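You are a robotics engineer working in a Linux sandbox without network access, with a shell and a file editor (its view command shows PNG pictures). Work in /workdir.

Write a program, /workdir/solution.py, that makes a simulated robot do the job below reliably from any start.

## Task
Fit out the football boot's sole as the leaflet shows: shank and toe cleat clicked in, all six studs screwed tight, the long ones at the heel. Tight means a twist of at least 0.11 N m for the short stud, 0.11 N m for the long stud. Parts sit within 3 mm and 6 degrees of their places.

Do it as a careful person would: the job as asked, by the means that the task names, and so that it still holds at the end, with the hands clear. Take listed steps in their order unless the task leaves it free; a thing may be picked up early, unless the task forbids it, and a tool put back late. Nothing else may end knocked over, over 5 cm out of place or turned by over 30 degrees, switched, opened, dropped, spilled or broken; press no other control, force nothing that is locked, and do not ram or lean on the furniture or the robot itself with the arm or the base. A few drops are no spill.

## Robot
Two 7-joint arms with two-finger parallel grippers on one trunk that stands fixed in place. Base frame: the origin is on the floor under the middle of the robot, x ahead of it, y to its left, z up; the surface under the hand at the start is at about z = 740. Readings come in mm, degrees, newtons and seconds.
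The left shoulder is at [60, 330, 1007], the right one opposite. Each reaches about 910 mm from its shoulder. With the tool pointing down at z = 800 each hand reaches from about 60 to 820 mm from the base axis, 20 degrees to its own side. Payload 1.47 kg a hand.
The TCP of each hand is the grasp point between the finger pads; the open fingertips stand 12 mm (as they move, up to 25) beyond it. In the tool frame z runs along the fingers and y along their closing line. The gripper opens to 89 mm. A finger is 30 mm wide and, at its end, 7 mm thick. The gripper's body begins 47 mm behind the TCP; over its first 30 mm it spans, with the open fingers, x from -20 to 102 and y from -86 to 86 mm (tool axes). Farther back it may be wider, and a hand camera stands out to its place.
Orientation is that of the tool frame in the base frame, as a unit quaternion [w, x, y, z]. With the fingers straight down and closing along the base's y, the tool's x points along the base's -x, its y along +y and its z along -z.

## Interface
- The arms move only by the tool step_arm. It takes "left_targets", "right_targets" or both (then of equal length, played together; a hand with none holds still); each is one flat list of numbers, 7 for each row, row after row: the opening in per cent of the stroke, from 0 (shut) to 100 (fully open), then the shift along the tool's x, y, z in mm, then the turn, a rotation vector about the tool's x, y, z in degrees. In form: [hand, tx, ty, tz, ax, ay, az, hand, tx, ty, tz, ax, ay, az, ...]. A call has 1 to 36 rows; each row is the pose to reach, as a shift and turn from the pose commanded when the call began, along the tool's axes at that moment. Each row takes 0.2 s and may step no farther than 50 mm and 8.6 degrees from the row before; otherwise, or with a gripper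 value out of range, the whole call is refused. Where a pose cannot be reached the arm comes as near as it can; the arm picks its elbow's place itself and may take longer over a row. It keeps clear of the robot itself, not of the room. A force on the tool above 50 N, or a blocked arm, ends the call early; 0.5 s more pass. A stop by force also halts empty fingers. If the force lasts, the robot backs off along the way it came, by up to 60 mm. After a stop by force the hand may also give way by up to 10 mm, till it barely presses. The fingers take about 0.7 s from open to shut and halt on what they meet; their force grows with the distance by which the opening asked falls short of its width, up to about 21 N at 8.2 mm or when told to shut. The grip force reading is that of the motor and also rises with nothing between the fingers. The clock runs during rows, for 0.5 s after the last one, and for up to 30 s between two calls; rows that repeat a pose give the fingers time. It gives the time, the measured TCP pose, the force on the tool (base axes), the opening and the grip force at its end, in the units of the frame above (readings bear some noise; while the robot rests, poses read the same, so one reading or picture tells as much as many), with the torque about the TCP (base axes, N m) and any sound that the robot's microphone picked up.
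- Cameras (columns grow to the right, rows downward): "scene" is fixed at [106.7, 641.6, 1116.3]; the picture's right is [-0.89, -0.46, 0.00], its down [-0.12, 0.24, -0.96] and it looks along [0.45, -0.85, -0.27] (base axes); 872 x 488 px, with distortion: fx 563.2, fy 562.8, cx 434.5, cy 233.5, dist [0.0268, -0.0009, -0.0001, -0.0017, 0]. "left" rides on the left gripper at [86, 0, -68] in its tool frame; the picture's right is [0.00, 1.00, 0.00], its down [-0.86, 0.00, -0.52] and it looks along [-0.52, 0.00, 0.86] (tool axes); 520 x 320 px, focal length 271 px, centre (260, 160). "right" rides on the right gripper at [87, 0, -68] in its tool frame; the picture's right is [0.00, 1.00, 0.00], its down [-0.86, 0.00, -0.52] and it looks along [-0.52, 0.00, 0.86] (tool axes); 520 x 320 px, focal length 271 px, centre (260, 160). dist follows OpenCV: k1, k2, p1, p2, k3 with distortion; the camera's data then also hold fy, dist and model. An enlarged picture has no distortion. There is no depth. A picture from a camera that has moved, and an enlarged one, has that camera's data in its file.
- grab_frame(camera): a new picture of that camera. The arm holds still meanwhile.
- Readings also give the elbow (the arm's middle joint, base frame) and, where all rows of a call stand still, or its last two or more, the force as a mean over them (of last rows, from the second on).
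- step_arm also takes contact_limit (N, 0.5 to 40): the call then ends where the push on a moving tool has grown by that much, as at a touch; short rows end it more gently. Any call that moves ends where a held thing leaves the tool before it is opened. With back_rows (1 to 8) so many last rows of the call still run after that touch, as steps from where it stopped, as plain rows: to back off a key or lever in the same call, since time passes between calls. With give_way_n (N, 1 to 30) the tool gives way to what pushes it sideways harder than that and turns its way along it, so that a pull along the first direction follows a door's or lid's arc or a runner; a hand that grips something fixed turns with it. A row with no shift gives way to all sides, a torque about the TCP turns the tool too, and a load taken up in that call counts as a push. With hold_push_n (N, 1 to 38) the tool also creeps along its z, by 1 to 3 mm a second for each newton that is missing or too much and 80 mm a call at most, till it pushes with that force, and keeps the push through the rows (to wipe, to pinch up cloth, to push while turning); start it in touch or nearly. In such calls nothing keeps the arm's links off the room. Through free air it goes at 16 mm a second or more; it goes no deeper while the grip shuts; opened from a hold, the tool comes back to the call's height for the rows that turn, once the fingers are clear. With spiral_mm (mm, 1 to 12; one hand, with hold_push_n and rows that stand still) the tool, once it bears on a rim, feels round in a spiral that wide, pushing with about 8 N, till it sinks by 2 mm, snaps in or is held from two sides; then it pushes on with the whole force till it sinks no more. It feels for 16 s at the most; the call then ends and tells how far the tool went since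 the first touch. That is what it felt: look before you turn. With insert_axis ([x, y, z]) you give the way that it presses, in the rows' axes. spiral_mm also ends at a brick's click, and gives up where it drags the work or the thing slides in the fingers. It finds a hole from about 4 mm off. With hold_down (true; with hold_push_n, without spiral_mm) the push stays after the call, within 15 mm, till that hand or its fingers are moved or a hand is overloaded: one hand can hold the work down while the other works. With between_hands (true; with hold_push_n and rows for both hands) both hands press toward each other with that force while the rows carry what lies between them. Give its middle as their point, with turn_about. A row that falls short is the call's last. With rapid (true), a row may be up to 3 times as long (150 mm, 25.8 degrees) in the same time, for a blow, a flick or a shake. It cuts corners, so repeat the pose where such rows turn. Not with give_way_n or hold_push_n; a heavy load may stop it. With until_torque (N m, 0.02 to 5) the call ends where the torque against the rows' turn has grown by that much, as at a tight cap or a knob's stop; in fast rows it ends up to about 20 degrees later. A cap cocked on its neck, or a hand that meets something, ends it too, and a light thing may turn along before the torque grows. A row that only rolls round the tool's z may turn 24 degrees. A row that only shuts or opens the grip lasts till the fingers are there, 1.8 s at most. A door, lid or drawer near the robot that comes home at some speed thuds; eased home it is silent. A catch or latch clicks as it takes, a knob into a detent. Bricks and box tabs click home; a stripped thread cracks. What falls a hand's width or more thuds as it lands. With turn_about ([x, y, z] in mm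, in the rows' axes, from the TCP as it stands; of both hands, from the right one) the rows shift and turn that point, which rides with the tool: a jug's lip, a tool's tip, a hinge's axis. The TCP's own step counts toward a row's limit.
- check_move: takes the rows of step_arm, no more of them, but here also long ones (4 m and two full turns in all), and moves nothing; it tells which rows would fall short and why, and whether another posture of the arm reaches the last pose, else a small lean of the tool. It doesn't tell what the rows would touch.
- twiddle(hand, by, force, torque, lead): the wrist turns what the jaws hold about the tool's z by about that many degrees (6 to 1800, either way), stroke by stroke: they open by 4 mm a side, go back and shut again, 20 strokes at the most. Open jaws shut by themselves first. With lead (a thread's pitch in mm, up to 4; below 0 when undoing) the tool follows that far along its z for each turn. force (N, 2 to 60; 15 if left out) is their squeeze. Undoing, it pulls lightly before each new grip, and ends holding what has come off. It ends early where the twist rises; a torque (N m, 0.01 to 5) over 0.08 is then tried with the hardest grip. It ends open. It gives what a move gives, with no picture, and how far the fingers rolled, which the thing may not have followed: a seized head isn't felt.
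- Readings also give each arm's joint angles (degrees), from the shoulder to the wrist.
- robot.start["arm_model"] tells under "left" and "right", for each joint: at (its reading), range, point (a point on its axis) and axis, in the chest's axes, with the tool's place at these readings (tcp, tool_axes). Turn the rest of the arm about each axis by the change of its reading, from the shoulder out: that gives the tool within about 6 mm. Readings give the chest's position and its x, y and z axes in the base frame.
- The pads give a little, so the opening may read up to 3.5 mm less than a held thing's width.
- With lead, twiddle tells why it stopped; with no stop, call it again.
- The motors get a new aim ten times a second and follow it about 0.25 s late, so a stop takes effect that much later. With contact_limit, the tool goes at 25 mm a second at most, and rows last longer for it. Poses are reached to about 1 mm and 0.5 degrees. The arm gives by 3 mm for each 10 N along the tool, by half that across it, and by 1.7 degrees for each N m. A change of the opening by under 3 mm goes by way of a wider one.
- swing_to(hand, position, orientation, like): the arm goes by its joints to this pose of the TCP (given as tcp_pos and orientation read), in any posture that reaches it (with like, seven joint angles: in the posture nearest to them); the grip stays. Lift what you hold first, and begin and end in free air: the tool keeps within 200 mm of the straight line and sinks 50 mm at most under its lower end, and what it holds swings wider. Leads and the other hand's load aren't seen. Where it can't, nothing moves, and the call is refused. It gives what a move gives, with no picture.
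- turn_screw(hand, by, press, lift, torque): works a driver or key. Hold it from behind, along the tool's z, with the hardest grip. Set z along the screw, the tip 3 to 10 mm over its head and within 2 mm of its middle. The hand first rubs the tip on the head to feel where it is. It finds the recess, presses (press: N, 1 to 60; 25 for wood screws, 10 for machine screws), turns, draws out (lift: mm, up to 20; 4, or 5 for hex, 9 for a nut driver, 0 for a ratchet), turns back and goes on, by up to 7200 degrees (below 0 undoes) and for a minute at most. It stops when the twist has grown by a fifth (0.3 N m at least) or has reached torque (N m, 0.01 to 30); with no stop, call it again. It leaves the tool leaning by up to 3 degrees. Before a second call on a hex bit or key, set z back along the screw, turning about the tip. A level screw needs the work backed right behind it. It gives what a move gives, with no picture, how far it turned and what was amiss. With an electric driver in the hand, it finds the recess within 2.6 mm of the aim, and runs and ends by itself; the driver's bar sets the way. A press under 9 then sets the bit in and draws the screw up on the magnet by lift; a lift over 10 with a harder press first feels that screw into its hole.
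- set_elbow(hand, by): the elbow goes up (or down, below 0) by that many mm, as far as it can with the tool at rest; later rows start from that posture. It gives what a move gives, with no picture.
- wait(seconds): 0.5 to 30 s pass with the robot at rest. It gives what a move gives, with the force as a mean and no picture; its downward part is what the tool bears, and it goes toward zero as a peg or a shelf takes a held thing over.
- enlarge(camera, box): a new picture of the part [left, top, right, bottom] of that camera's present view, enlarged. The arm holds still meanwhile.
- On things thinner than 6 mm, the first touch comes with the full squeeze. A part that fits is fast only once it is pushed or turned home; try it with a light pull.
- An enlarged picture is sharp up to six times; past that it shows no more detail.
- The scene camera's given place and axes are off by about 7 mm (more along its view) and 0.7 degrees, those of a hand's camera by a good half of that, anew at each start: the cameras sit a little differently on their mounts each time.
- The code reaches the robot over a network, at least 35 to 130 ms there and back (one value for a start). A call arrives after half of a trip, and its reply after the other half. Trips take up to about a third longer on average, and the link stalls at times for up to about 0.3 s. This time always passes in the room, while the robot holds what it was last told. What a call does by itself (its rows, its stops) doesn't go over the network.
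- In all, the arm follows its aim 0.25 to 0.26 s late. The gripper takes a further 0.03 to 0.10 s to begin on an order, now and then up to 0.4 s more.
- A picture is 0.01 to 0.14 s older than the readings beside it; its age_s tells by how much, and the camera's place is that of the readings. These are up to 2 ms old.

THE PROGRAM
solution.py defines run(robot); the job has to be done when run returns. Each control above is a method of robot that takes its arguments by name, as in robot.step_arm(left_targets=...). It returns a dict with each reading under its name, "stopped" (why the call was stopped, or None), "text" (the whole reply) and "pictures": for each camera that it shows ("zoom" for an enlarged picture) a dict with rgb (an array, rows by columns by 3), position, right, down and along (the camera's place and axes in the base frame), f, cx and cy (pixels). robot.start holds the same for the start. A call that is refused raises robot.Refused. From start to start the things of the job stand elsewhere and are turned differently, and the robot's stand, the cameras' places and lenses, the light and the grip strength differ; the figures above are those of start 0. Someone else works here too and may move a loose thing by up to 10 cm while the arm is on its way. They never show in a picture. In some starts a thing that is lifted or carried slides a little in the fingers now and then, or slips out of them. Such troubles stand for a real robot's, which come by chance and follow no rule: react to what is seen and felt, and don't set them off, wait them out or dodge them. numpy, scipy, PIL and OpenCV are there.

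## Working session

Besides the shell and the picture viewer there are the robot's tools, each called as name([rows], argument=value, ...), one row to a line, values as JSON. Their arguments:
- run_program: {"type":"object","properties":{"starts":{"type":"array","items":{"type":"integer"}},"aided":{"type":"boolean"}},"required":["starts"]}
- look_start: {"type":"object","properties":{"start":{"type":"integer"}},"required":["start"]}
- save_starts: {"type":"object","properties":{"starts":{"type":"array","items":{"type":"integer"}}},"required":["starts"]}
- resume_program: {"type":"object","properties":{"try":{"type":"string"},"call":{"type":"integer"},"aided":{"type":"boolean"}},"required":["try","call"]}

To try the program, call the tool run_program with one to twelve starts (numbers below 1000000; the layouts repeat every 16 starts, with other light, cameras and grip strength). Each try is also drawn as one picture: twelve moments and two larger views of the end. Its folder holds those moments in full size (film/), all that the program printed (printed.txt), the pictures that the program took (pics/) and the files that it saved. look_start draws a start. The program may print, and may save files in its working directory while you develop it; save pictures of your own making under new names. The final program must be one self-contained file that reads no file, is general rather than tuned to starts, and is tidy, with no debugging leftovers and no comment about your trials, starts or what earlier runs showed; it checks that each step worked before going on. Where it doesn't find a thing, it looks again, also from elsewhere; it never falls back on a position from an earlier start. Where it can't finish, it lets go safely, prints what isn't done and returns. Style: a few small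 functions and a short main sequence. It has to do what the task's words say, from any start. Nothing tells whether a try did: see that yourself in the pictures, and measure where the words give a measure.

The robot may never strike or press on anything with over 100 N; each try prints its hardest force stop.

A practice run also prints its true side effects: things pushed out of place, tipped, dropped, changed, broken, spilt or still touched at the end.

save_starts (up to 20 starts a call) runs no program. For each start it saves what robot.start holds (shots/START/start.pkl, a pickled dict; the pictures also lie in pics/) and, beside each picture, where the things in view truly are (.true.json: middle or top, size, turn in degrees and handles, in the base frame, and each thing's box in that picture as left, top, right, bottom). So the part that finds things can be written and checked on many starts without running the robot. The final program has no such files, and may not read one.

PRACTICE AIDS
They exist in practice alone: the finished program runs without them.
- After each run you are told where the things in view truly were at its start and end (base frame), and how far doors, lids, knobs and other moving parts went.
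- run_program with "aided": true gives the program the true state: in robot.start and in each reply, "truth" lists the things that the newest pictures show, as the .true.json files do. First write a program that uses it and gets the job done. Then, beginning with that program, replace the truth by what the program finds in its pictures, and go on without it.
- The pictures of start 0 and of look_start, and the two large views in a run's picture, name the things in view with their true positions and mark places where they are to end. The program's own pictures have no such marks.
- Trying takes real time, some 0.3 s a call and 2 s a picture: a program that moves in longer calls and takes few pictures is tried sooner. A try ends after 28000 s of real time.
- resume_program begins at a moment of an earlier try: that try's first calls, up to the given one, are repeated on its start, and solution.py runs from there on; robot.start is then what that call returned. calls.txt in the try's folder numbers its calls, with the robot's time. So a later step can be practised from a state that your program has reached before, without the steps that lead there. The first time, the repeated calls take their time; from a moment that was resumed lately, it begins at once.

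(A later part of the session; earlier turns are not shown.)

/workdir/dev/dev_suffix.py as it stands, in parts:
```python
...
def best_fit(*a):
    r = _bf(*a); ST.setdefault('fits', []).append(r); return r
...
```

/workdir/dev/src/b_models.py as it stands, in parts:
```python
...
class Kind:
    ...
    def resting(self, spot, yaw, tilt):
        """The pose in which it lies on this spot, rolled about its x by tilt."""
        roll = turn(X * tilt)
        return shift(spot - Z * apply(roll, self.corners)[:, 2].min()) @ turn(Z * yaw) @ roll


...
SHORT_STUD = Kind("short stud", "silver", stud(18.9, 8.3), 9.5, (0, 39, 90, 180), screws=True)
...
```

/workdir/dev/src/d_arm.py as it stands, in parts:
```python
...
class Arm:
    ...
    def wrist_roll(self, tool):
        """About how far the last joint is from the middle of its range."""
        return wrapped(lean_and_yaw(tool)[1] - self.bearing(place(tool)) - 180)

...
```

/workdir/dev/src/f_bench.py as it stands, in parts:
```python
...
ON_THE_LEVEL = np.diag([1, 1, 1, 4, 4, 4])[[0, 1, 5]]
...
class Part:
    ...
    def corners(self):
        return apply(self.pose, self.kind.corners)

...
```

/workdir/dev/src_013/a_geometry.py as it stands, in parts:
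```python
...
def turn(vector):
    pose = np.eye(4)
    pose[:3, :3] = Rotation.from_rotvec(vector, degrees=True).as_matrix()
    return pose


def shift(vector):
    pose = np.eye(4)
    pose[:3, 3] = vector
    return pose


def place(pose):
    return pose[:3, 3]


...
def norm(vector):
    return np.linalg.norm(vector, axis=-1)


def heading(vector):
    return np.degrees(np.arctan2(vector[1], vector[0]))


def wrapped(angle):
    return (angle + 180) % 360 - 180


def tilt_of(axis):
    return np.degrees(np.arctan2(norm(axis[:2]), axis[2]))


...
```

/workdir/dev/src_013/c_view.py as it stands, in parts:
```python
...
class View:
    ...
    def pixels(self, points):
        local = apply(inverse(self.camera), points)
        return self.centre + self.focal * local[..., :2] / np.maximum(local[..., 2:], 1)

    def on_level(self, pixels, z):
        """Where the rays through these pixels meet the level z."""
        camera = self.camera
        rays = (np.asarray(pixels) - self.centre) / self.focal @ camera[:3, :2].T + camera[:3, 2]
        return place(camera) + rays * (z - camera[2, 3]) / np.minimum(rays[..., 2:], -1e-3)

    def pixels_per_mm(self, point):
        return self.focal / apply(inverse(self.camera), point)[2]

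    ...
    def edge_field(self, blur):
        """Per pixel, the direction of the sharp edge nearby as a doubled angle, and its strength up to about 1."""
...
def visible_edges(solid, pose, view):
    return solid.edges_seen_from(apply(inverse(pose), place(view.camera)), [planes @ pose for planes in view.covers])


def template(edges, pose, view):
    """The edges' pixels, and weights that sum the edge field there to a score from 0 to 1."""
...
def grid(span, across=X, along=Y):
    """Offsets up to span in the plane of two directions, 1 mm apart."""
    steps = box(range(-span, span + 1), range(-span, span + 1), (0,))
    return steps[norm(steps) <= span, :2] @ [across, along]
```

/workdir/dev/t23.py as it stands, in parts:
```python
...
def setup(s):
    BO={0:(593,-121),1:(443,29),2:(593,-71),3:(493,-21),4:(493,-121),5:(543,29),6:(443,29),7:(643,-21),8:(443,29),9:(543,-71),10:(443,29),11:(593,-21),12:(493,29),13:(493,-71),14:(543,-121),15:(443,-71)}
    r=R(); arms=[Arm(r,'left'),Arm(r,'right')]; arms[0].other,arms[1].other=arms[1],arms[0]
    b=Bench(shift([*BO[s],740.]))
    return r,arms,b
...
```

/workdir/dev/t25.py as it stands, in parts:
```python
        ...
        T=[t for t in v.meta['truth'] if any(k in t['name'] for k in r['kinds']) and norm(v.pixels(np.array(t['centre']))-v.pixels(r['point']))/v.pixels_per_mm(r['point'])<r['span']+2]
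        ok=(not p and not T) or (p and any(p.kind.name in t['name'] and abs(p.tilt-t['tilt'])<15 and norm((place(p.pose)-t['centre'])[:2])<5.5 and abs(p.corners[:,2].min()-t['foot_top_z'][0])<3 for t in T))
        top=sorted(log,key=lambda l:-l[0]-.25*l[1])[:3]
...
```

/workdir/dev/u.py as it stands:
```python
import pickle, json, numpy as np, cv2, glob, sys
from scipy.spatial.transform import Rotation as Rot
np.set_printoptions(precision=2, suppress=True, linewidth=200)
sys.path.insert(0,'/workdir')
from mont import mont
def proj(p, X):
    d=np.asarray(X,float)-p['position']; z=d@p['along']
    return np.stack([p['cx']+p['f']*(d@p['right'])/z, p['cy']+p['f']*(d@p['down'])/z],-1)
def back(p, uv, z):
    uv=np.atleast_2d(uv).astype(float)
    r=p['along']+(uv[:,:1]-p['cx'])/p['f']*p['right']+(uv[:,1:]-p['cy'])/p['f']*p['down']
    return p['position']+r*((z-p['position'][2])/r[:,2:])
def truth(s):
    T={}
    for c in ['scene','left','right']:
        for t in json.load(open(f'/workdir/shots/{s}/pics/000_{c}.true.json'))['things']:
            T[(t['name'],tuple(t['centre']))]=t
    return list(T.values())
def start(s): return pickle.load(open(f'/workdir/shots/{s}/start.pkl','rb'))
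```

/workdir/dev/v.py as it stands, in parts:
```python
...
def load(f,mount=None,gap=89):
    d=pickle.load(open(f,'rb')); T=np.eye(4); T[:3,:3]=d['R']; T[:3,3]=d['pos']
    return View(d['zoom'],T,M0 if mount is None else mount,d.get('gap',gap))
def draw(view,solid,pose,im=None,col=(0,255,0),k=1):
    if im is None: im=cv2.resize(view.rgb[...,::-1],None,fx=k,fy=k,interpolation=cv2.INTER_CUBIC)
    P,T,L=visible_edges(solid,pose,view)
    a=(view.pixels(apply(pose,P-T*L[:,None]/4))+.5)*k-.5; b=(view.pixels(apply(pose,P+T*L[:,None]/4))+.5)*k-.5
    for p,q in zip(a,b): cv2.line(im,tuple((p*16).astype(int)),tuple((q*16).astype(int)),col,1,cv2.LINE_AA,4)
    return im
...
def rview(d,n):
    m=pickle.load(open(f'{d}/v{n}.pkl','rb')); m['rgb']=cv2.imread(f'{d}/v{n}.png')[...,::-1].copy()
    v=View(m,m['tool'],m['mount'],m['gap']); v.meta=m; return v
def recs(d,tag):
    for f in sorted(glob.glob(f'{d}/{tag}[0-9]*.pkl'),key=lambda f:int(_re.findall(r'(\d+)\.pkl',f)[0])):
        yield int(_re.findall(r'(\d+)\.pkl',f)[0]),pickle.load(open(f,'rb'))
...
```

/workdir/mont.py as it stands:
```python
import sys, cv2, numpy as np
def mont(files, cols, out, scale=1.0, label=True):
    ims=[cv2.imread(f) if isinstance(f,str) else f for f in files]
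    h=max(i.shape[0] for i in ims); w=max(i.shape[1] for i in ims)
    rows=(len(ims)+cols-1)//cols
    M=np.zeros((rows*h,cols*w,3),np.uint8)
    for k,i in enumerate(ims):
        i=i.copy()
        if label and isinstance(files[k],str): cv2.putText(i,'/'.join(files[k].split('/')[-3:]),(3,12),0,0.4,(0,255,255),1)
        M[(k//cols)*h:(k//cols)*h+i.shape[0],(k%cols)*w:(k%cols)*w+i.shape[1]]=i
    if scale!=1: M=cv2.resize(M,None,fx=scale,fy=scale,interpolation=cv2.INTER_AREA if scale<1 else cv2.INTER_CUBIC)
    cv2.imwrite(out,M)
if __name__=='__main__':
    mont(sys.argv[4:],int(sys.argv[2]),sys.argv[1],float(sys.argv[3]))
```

```bash
cd /workdir/runs; python3 /workdir/mont.py /tmp/m.png 3 0.8 016_start3/v334.png 016_start3/v344.png 016_start3/v347.png 016_start8/v207.png 016_start8/v212.png 016_start8/v225.png 016_start11/v145.png 016_start11/v146.png 016_start8/v191.png; grep "^boot\|survey" 016_start11/log.txt; python3 - <<'E'
import json,glob
for f in glob.glob('/workdir/shots/11/pics/*.true.json'):
    d=json.load(open(f)); d=d if isinstance(d,list) else d.get('things',d)
    for t in d:
        if 'leaf' in t['name']: print(t)
E
```

```text
[64 118s] survey missing [] leaflet True
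```

View /tmp/m.png

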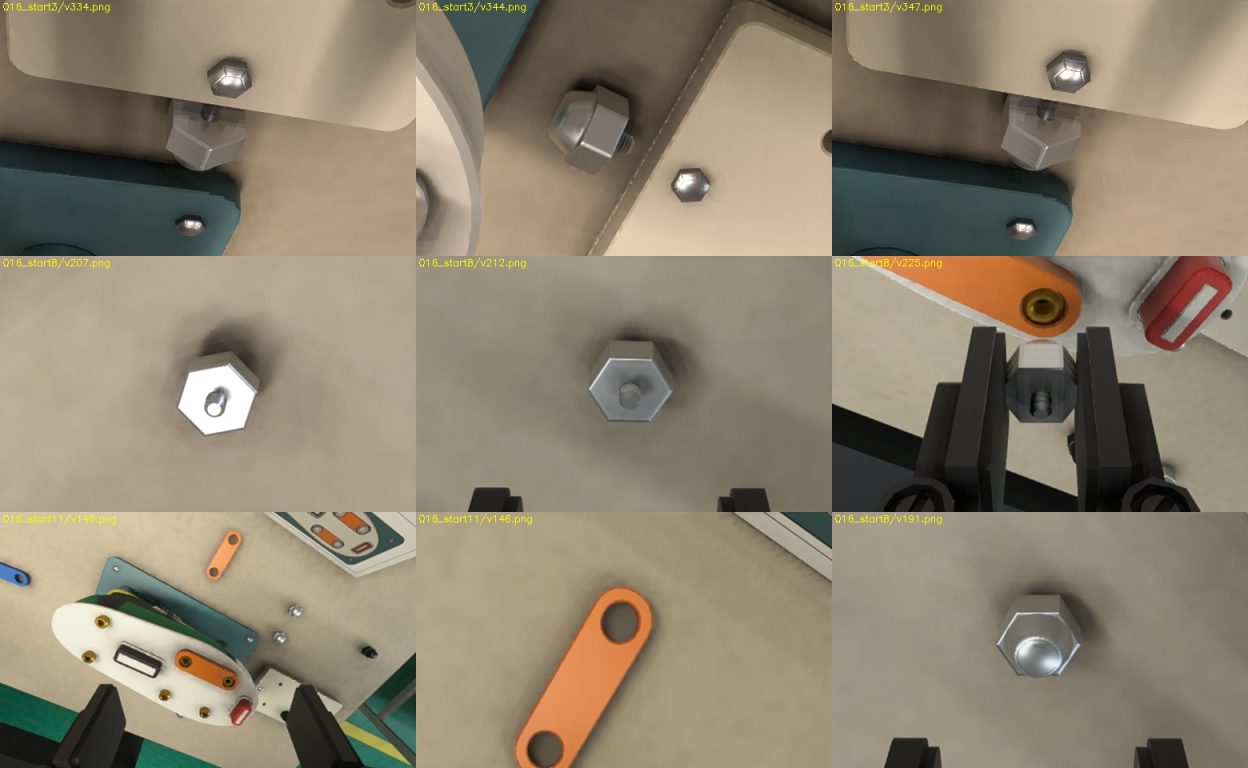

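```bash
cd /workdir/dev; cat > t32.py <<'E'
from v import *
def hyp(v,k,point,level=740,span=12):
    out={}
    spot=v.on_level(v.pixels(point),level+8)-Z*8
    for tilt in k.tilts:
        period=360 if tilt%180 else k.period
        out[tilt]=best_fit(k.solid,[k.resting(spot,y,tilt) for y in np.arange(0,period,85/k.radius)],v,grid(span),ON_THE_LEVEL)
    return out
if __name__=='__main__':
  ims=[]
  for d,n in (('016_start8',207),('016_start8',212),('016_start8',191),('016_start8',188)):
    d='/workdir/runs/'+d
    try: r=pickle.load(open(f'{d}/id{n}.pkl','rb'))
    except: continue
    v=rview(d,n); h=hyp(v,SHORT_STUD,place(r['found'][1]))
    print(n,{t:round(s,2) for t,(s,p) in h.items()})
    c=(v.pixels(place(h[0][1]))*2.5).astype(int)
    ims.append(np.vstack([draw(v,SHORT_STUD.solid,h[t][1],k=2.5)[c[1]-170:c[1]+170,c[0]-170:c[0]+170] for t in (0,180)]))
  cv2.imwrite('/tmp/m.png',np.hstack(ims))
E
python3 t32.py; grep "identify.*stud.*t1[5-8][0-9] [0-9]*s" ../runs/01[36]_start*/log.txt | cut -c8-200
```

```text
207 {0: np.float64(0.45), 39: np.float64(0.36), 90: np.float64(0.17), 180: np.float64(0.45)}
212 {0: np.float64(0.58), 39: np.float64(0.4), 90: np.float64(0.24), 180: np.float64(0.57)}
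191 {0: np.float64(0.66), 39: np.float64(0.37), 90: np.float64(0.25), 180: np.float64(0.46)}
/016_start8/log.txt:[207 363s]   identify  [569.  -60.2 748.4] -> short stud 0.45 [566.  -60.9 749.9] y33 t0 | true [567.0, -61.0, 750.0] y91 t180 1s
/016_start8/log.txt:[212 385s]   identify  [566.  -60.9 749.9] -> short stud 0.58 [567.2 -61.8 749.9] y31 t0 | true [567.0, -61.0, 750.0] y91 t180 1s
/016_start8/log.txt:[273 722s]   identify  [418.5   5.3 889.5] -> short stud 0.55 [419.7   5.4 891.5] y31 t2 | true [419.0, 6.0, 890.0] y91 t180 5s
/016_start8/log.txt:[337 891s]   identify  [441.9  14.2 881.4] -> short stud 0.50 [444.9  24.3 882.2] y50 t178 | true [446.0, 24.0, 883.0] y110 t180 5s
/016_start8/log.txt:[412 1098s]   identify ['short stud'] [462.7  70.1 881.4] -> none best 0.35 | true [446.0, 25.0, 883.0] y108 t180 6s
/016_start8/log.txt:[415 1137s]   identify  [444.9  24.3 882.2] -> short stud 0.49 [446.2  24.4 883.1] y48 t5 | true [446.0, 25.0, 883.0] y108 t180 4s
/016_start8/log.txt:[474 1299s]   identify  [451.8  41.9 881.4] -> short stud 0.44 [445.9  21.9 881.4] y47 t1 | true [446.0, 25.0, 883.0] y108 t180 4s
/016_start8/log.txt:[477 1339s]   identify  [445.9  21.9 881.4] -> short stud 0.57 [446.1  24.5 884.1] y48 t6 | true [446.0, 25.0, 883.0] y108 t180 3s
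/016_start8/log.txt:[480 1372s]   identify  [446.1  24.5 884.1] -> short stud 0.44 [446.3  24.5 883.2] y47 t1 | true [446.0, 25.0, 883.0] y108 t180 3s
/016_start8/log.txt:[483 1408s]   identify  [446.3  24.5 883.2] -> short stud 0.56 [445.8  24.7 883.9] y47 t1 | true [446.0, 25.0, 883.0] y108 t180 4s
/016_start8/log.txt:[485 1440s]   identify  [445.8  24.7 883.9] -> short stud 0.53 [446.5  24.1 884.8] y48 t3 | true [446.0, 25.0, 883.0] y108 t180 3s
/016_start8/log.txt:[564 1688s]   identify ['short stud'] [450.6  63.1 881.4] -> none best 0.40 | true [447.0, 24.0, 883.0] y108 t180 3s
/016_start8/log.txt:[614 1808s]   identify  [452.6  25.9 881.4] -> short stud 0.50 [448.1  33.3 882.9] y43 t170 | true [449.0, 33.0, 884.0] y162 t168 4s
/016_start8/log.txt:[616 1840s]   identify  [448.1  33.3 882.9] -> short stud 0.53 [448.3  32.8 882.6] y41 t11 | true [449.0, 33.0, 884.0] y162 t168 5s
/016_start8/log.txt:[620 1876s]   identify  [448.3  32.8 882.6] -> short stud 0.56 [448.1  30.8 878.2] y39 t169 | true [449.0, 33.0, 884.0] y162 t168 5s
/016_start8/log.txt:[624 1913s]   identify ['short stud'] [448.1  30.8 878.2] -> none best 0.40 | true [449.0, 33.0, 884.0] y162 t168 3s
/016_start8/log.txt:[631 1926s]   identify  [451.9  27.  881.4] -> short stud 0.43 [448.2  32.5 883.7] y44 t12 | true [449.0, 33.0, 884.0] y162 t168 4s
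/016_start8/log.txt:[636 1964s]   identify  [448.2  32.5 883.7] -> short stud 0.56 [447.5  31.3 882.9] y39 t156 | true [449.0, 33.0, 884.0] y162 t168 4s
/016_start8/log.txt:[640 2001s]   identify  [447.5  31.3 882.9] -> short stud 0.45 [446.4  32.4 880.7] y42 t13 | true [449.0, 33.0, 884.0] y162 t168 4s
/016_start8/log.txt:[659 2059s]   identify  [263.   29.3 750.1] -> short stud 0.48 [265.2  26.  749.8] y-1 t180 | true [265.0, 26.0, 750.0] y118 t180 1s
/016_start8/log.txt:[666 2097s]   identify  [265.2  26.  749.8] -> short stud 0.43 [265.2  26.6 749.9] y-2 t0 | true [265.0, 26.0, 750.0] y118 t180 1s
/016_start8/log.txt:[670 2112s]   identify  [265.2  26.6 749.9] -> short stud 0.48 [264.8  26.5 749.9] y58 t0 | true [265.0, 26.0, 750.0] y118 t180 1s
```

View /tmp/m.png

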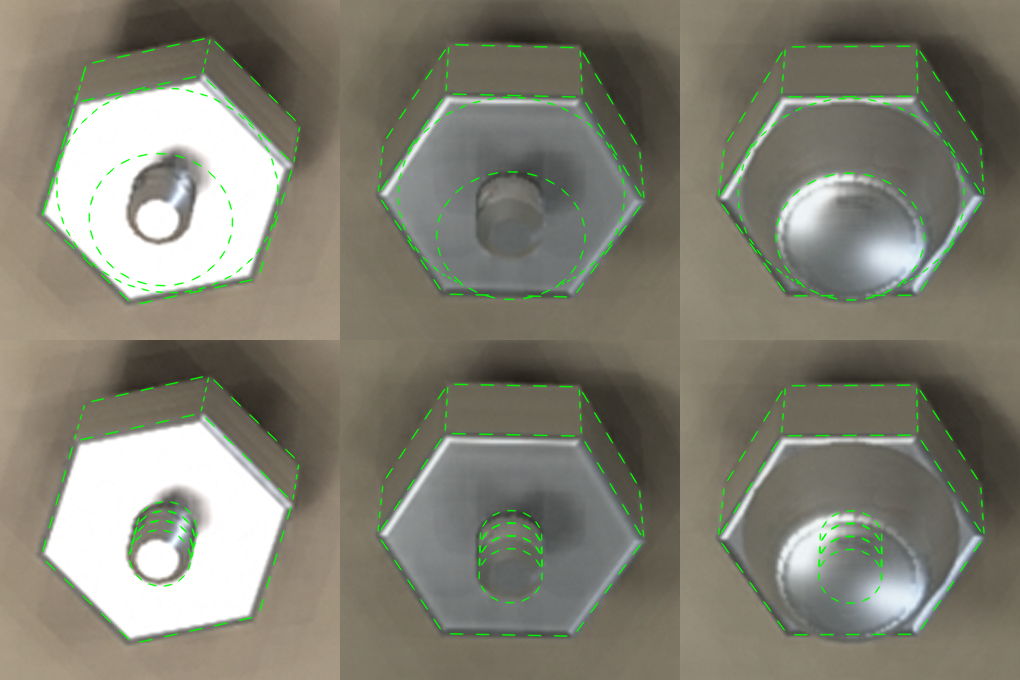

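```bash
cd /workdir/dev; cat > t33.py <<'E'
from t32 import *
def part_score(v,k,pose,sel):
    P,T,Ln=visible_edges(k.solid,pose,v); m=sel(P)
    f=v.edge_field(0.3*v.pixels_per_mm(place(pose)))
    pix,w=template((P[m],T[m],Ln[m]),pose,v); w=w/abs(w).sum()
    return (map_coordinates(f,pix.T[::-1],order=1)@w).real
rows=[]
for d in sorted(glob.glob('/workdir/runs/01[36]_start*'))[int(sys.argv[1])::2]:
    for n,r in recs(d,'id'):
        if not r['found'] or not KN[r['found'][0]].screws: continue
        k=KN[r['found'][0]]; pose=r['found'][1]; v=rview(d,n)
        tr=[t for t in v.meta['truth'] if k.name in t['name']]
        if not tr: continue
        t=min(tr,key=lambda t:norm(np.array(t['centre'])-place(pose)))
        if norm(np.array(t['centre'])-place(pose))>8 or 10<t['tilt']<170: continue
        level=t['foot_top_z'][0]; h={}
        for tilt in (0,180):
            spot=v.on_level(v.pixels(place(pose)),level+9.5)-Z*9.5
            h[tilt]=best_fit(k.solid,[k.resting(spot,y,tilt) for y in np.arange(0,60,6)],v,grid(4),ON_THE_LEVEL)
        top=k.corners[:,2].max()
        rows.append((k.name,t['tilt']>90,level,h[0][0],h[180][0],part_score(v,k,h[0][1],lambda P:P[:,2]>top-0.1),part_score(v,k,h[180][1],lambda P:P[:,2]<-4.1),v.pixels_per_mm(place(pose)),d[-11:],n))
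pickle.dump(rows,open(f'/tmp/rows{sys.argv[1]}.pkl','wb'))
E
export OMP_NUM_THREADS=1 OPENBLAS_NUM_THREADS=1; python3 t33.py 0 & python3 t33.py 1; wait; cat > t34.py <<'E'
import pickle,numpy as np
np.set_printoptions(precision=2,suppress=True,linewidth=200)
R=pickle.load(open('/tmp/rows0.pkl','rb'))+pickle.load(open('/tmp/rows1.pkl','rb'))
for name in('short stud','long stud'):
  for up in(False,True):
    A=np.array([r[3:7] for r in R if r[0]==name and r[1]==up])
    if not len(A): continue
    print(name,'upside down' if up else 'upright',len(A))
    for lab,x in(('s0',A[:,0]),('s0-s180',A[:,0]-A[:,1]),('ring',A[:,2]),('thread',A[:,3]),('ring-thread',A[:,2]-A[:,3])): print('   ',lab,np.percentile(x,[0,2,10,50,90,98,100]))
E
python3 t34.py
```

```text
short stud upright 155
    s0 [0.41 0.54 0.59 0.63 0.67 0.68 0.69]
    s0-s180 [0.07 0.12 0.15 0.19 0.23 0.25 0.27]
    ring [0.17 0.61 0.68 0.79 0.85 0.87 0.89]
    thread [-0.12 -0.08 -0.01  0.15  0.21  0.29  0.5 ]
    ring-thread [0.1  0.32 0.51 0.65 0.83 0.91 0.95]
short stud upside down 13
    s0 [0.42 0.42 0.43 0.48 0.54 0.57 0.58]
    s0-s180 [-0.07 -0.06 -0.05  0.    0.03  0.04  0.05]
    ring [-0.13 -0.12 -0.07  0.12  0.22  0.26  0.27]
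    thread [0.18 0.18 0.2  0.35 0.5  0.55 0.56]
    ring-thread [-0.48 -0.48 -0.44 -0.25 -0.09 -0.03 -0.02]
long stud upright 73
    s0 [0.56 0.59 0.64 0.68 0.71 0.72 0.73]
    s0-s180 [0.18 0.19 0.22 0.27 0.33 0.34 0.35]
    ring [0.33 0.51 0.76 0.85 0.89 0.9  0.92]
    thread [-0.06 -0.05  0.01  0.16  0.31  0.37  0.43]
    ring-thread [0.19 0.34 0.52 0.68 0.84 0.89 0.91]
```

```bash
cd /workdir/dev; cat > t35.py <<'E'
from t23 import *
st=start(0); r,arms,b=setup(0); A={a.side:a for a in arms}
def fk(side,q):
    m=st['arm_model'][side]; T=np.eye(4)
    for at,p,ax,v in zip(m['at'],m['point'],m['axis'],q): T=T@shift(p)@turn(np.array(ax)*(v-at))@shift(-np.array(p))
    t=shift(m['tcp']); t[:3,:3]=np.array(m['tool_axes']).T
    return shift([0,0,1007])@T@t
def posture(self,tool):
    x,y,z=tool[:3,:3].T
    wrist=place(tool)-247*z-self.shoulder
    out=wrist-(wrist@z)*z
    wrist-=76*out/norm(out)
    d=norm(wrist)
    droop=np.degrees(np.arccos(min((d**2+351**2-298**2)/(2*351*d),1)))+13
    fore=turn(Z*heading(wrist))@turn(Y*(tilt_of(wrist)-90+droop))
    return d,*Rotation.from_matrix(fore[:3,:3].T@np.c_[z,-y,x]).as_euler('XYX',degrees=True)
out=[]
for f in glob.glob('/workdir/runs/016_start*/joints.txt'):
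    for l in open(f):
        side=l.split()[1]; p,q=[np.array([float(x) for x in re.findall(r'-?\d+\.?\d*',s)]) for s in re.findall(r'\[.*?\]',l)[:2]]
        T=fk(side,q); a=A[side]; d,j5,j6,j7=posture(a,T)
        out.append([norm(place(T)-p),tilt_of(-T[:3,2]),q[1],q[2],q[4],j5*a.sign,q[5],j6,q[6],j7*a.sign,a.wrist_roll(T)*a.sign])
out=np.array(out); np.set_printoptions(precision=0,suppress=True,linewidth=200)
print(np.percentile(out[:,0],[50,99])); print('j6 err',np.percentile(out[:,6]-out[:,7],[0,1,10,50,90,99,100])); 
for s in(1,-1): print(s,'j5',np.percentile(wrapped(out[:,4]-s*out[:,5]),[0,1,10,50,90,99,100]),'j7',np.percentile(wrapped(out[:,8]-s*out[:,9]),[0,1,10,50,90,99,100]))
print('old j7',np.percentile(wrapped(out[:,8]-out[:,10]),[0,1,10,50,90,99,100]))
print(out[(out[:,1]>25)|(out[:,6]<25)][:,1:]); print('j3',np.percentile(out[:,3],[0,1,10,50,90,99,100]))
E
python3 t35.py
```

```text
[ 5. 11.]
j6 err [-17.  -2.   0.   0.   2.   7.  20.]
1 j5 [-155.  -59.  -16.   -1.    7.   88.  152.] j7 [-177. -164. -118.    1.  107.  164.  179.]
-1 j5 [-162.  -30.  -15.   -2.    4.   23.  141.] j7 [-142.  -13.   -3.    1.    9.   19.  161.]
old j7 [-80. -44.  -4.   1.   9.  31. 101.]
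[[  26.  -13.   -6.   -2.   -1.   29.   29.  -68.   70.  -69.]
 [  26.   -7.    6.    2.   -1.   29.   29.  108. -109.  110.]
 [  30.   10.   19.   47.  -53.   36.   38.   67.  -55.  115.]
 [  30.    9.   19.   47.  -53.   36.   38.   67.  -55.  115.]
 [  30.   34.   38.  -23.    4.   75.   71.    8.    6.  -11.]
 [  29.   10.    7.   42.  -44.   45.   45.   60.  -52.  103.]
 [  30.   10.    6.   42.  -44.   46.   46.   60.  -52.  103.]
 [  30.   10.    5.   43.  -45.   46.   46.   60.  -52.  104.]
 [  30.   10.    5.   43.  -45.   46.   46.   59.  -51.  103.]
 [  30.   10.    4.   42.  -43.   47.   47.   60.  -53.  103.]
 [  30.   10.    4.   43.  -44.   46.   46.   59.  -51.  103.]
 [  30.    9.    4.   43.  -44.   46.   46.   59.  -51.  103.]
 [  30.   10.    4.   43.  -45.   45.   45.   59.  -51.  103.]
 [  30.   10.    4.   43.  -44.   46.   46.   60.  -52.  104.]
 [  30.    9.    4.   43.  -44.   46.   46.   60.  -52.  104.]
 [  29.    9.    4.   42.  -43.   46.   46.   60.  -53.  103.]
 [  31.    9.    4.   44.  -45.   46.   46.   59.  -51.  104.]
 [  30.   10.    4.   43.  -44.   46.   46.   59.  -51.  103.]
 [  25.  -27.  -19.  -15.   -1.   32.   31.  120. -108.  109.]
 [  30.   35.   20.   19.  -30.   62.   65.   60.  -50.   80.]
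 [  29.   35.   20.   18.  -29.   63.   66.   60.  -50.   78.]
 [  31.   35.   35.  -21.    6.  102.   98.   -2.   12.  -17.]
 [  39.   39.   18.    8.  -15.  111.  112.   30.  -22.   31.]
 [  27.   17.   18.   16.  -20.   84.   85.   37.  -31.   49.]
 [  26.  -18.  -17.  -10.   -0.   30.   29.  -62.   70.  -69.]
 [  25.   -1.   -1.    1.   -1.   29.   29.  109. -109.  110.]
 [  53.   20.   16.   71.  -77.   51.   55. -146.  160.  -66.]
 [  29.   33.   11.    4.   -8.   97.   97.   20.  -16.   22.]
 [  30.    8.   -0.   46.  -47.   43.   42.   60.  -52.  107.]
 [  29.    8.   -1.   45.  -46.   44.   43.   59.  -51.  105.]
 [  30.    8.    2.   15.  -14.   60.   60.   17.  -15.   37.]
 [  49.   24.   30. -110.  122.   42.   40.  137. -164.   36.]
 [  53.  -15. -101.   53.  -61.   48.   57. -151.  170.  -72.]
 [  26.    8.    0.   -1.    1.   32.   32.  -69.   69.  -70.]
 [  25.    3.   14.   -2.    1.   31.   31.  -68.   69.  -69.]
 [  26.   -7.   -7.   -1.   -1.   29.   29.  110. -109.  109.]
 [  25.  -14.   20.    9.    1.   29.   28.  -76.   69.  -69.]
 [  25.  -15.   19.   10.   -0.   29.   28.  102. -109.  109.]
 [  30.    5.   21.  -60.   64.   32.   31.  -68.   55. -126.]
 [  30.    5.   21.  -60.   64.   32.   31.  -68.   55. -126.]
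 [  31.   19.   19.   -0.   -6.   65.   65.   11.   -5.   13.]
 [  49.  -26.  108.  -40.   62.   38.   55.  136. -163.   75.]
 [  39.   -2.    4.   -7.  148.   -1.    2.    8. -150.    2.]
 [  40.    7.   20.  -50.   86.    6.    7.   52.  -95.    9.]
 [  26.    5.   13.   -2.   -0.   31.   31.  -68.   70.  -69.]
 [  25.    5.  -12.    2.   -0.   31.   31.  108. -109.  109.]
 [  26.  -13.   -2.   -1.    0.   29.   29.  -69.   70.  -70.]
 [  26.  -14.    0.    1.   -1.   29.   29.  109. -109.  110.]
 [  25.  -24.   23.   16.    2.   32.   31.  -82.   69.  -70.]
 [  25.  -27.   35.   29.   -1.   34.   30.   88. -108.  109.]
 [  31.    8.    3.   38.  -38.   54.   53.   65.  -59.  105.]
 [  39.    0.  -10.   64.  -67.   43.   43. -129.  142.  -62.]
 [  39.    0.  -10.   64.  -67.   43.   43. -129.  142.  -62.]
 [  39.  -50.   99.   23.   32.   55.   59.  107. -158.  108.]
 [  39.   32.   19.   -9.    1.   82.   81.    6.    1.   -2.]
 [  10.   -9.   22.    9.   -1.   24.   23.   -9.    4.   -2.]
 [  10.   -9.   22.    9.   -1.   24.   23.   -8.    3.   -1.]
 [  29.   34.   13.  -15.    9.   98.   97.  -15.   18.  -25.]
 [  25.  -10.   25.    8.    0.   30.   29.  104. -110.  110.]
 [  25.    6.   19.   -4.    0.   32.   32.  -67.   69.  -70.]
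 [  25.    6.   -5.    2.   -1.   31.   31.  108. -108.  110.]
 [  49.   35.   45.  -76.   60.   79.   59.  148. -150.   79.]
 [  39.    5.   18.   -5. -157.   -2.    3.    2.  159.   -2.]
 [  39.   44.   13.  -50.   42.   74.   69.  -77.   77. -107.]
 [  25.    4.  -26.    4.   -1.   31.   31.  -72.   70.  -69.]
 [  25.    8.  -65.   14.   -0.   31.   30.  100. -110.  110.]
 [  25.    9.   26.   -8.    1.   32.   31.  -64.   69.  -70.]
 [  25.   14.   -8.    4.   -1.   34.   34.  107. -109.  110.]]
j3 [-101.  -58.  -15.   13.   34.   50.  108.]
```

```bash
cd /workdir && wc -l dev/src/*.py && cat dev/build.sh
```

```text
  168 dev/src/a_geometry.py
  114 dev/src/b_models.py
  144 dev/src/c_view.py
  175 dev/src/d_arm.py
   80 dev/src/e_boot.py
  171 dev/src/f_bench.py
  117 dev/src/g_plan.py
  219 dev/src/h_hands.py
 1188 total
#!/bin/bash
# build.sh [dev [extra.py]]
cd /workdir/dev
python3 - "$@" <<'P'
import glob,sys
s='\n\n\n'.join(open(f).read().strip('\n') for f in sorted(glob.glob('src/*.py')))+'\n'
if len(sys.argv)>1: s+=open('dev_suffix.py').read()
for f in sys.argv[2:]: s+=open(f).read()
open('../solution.py','w').write(s); compile(s,'solution','exec'); print(len(s.split('\n')),'lines')
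P
```

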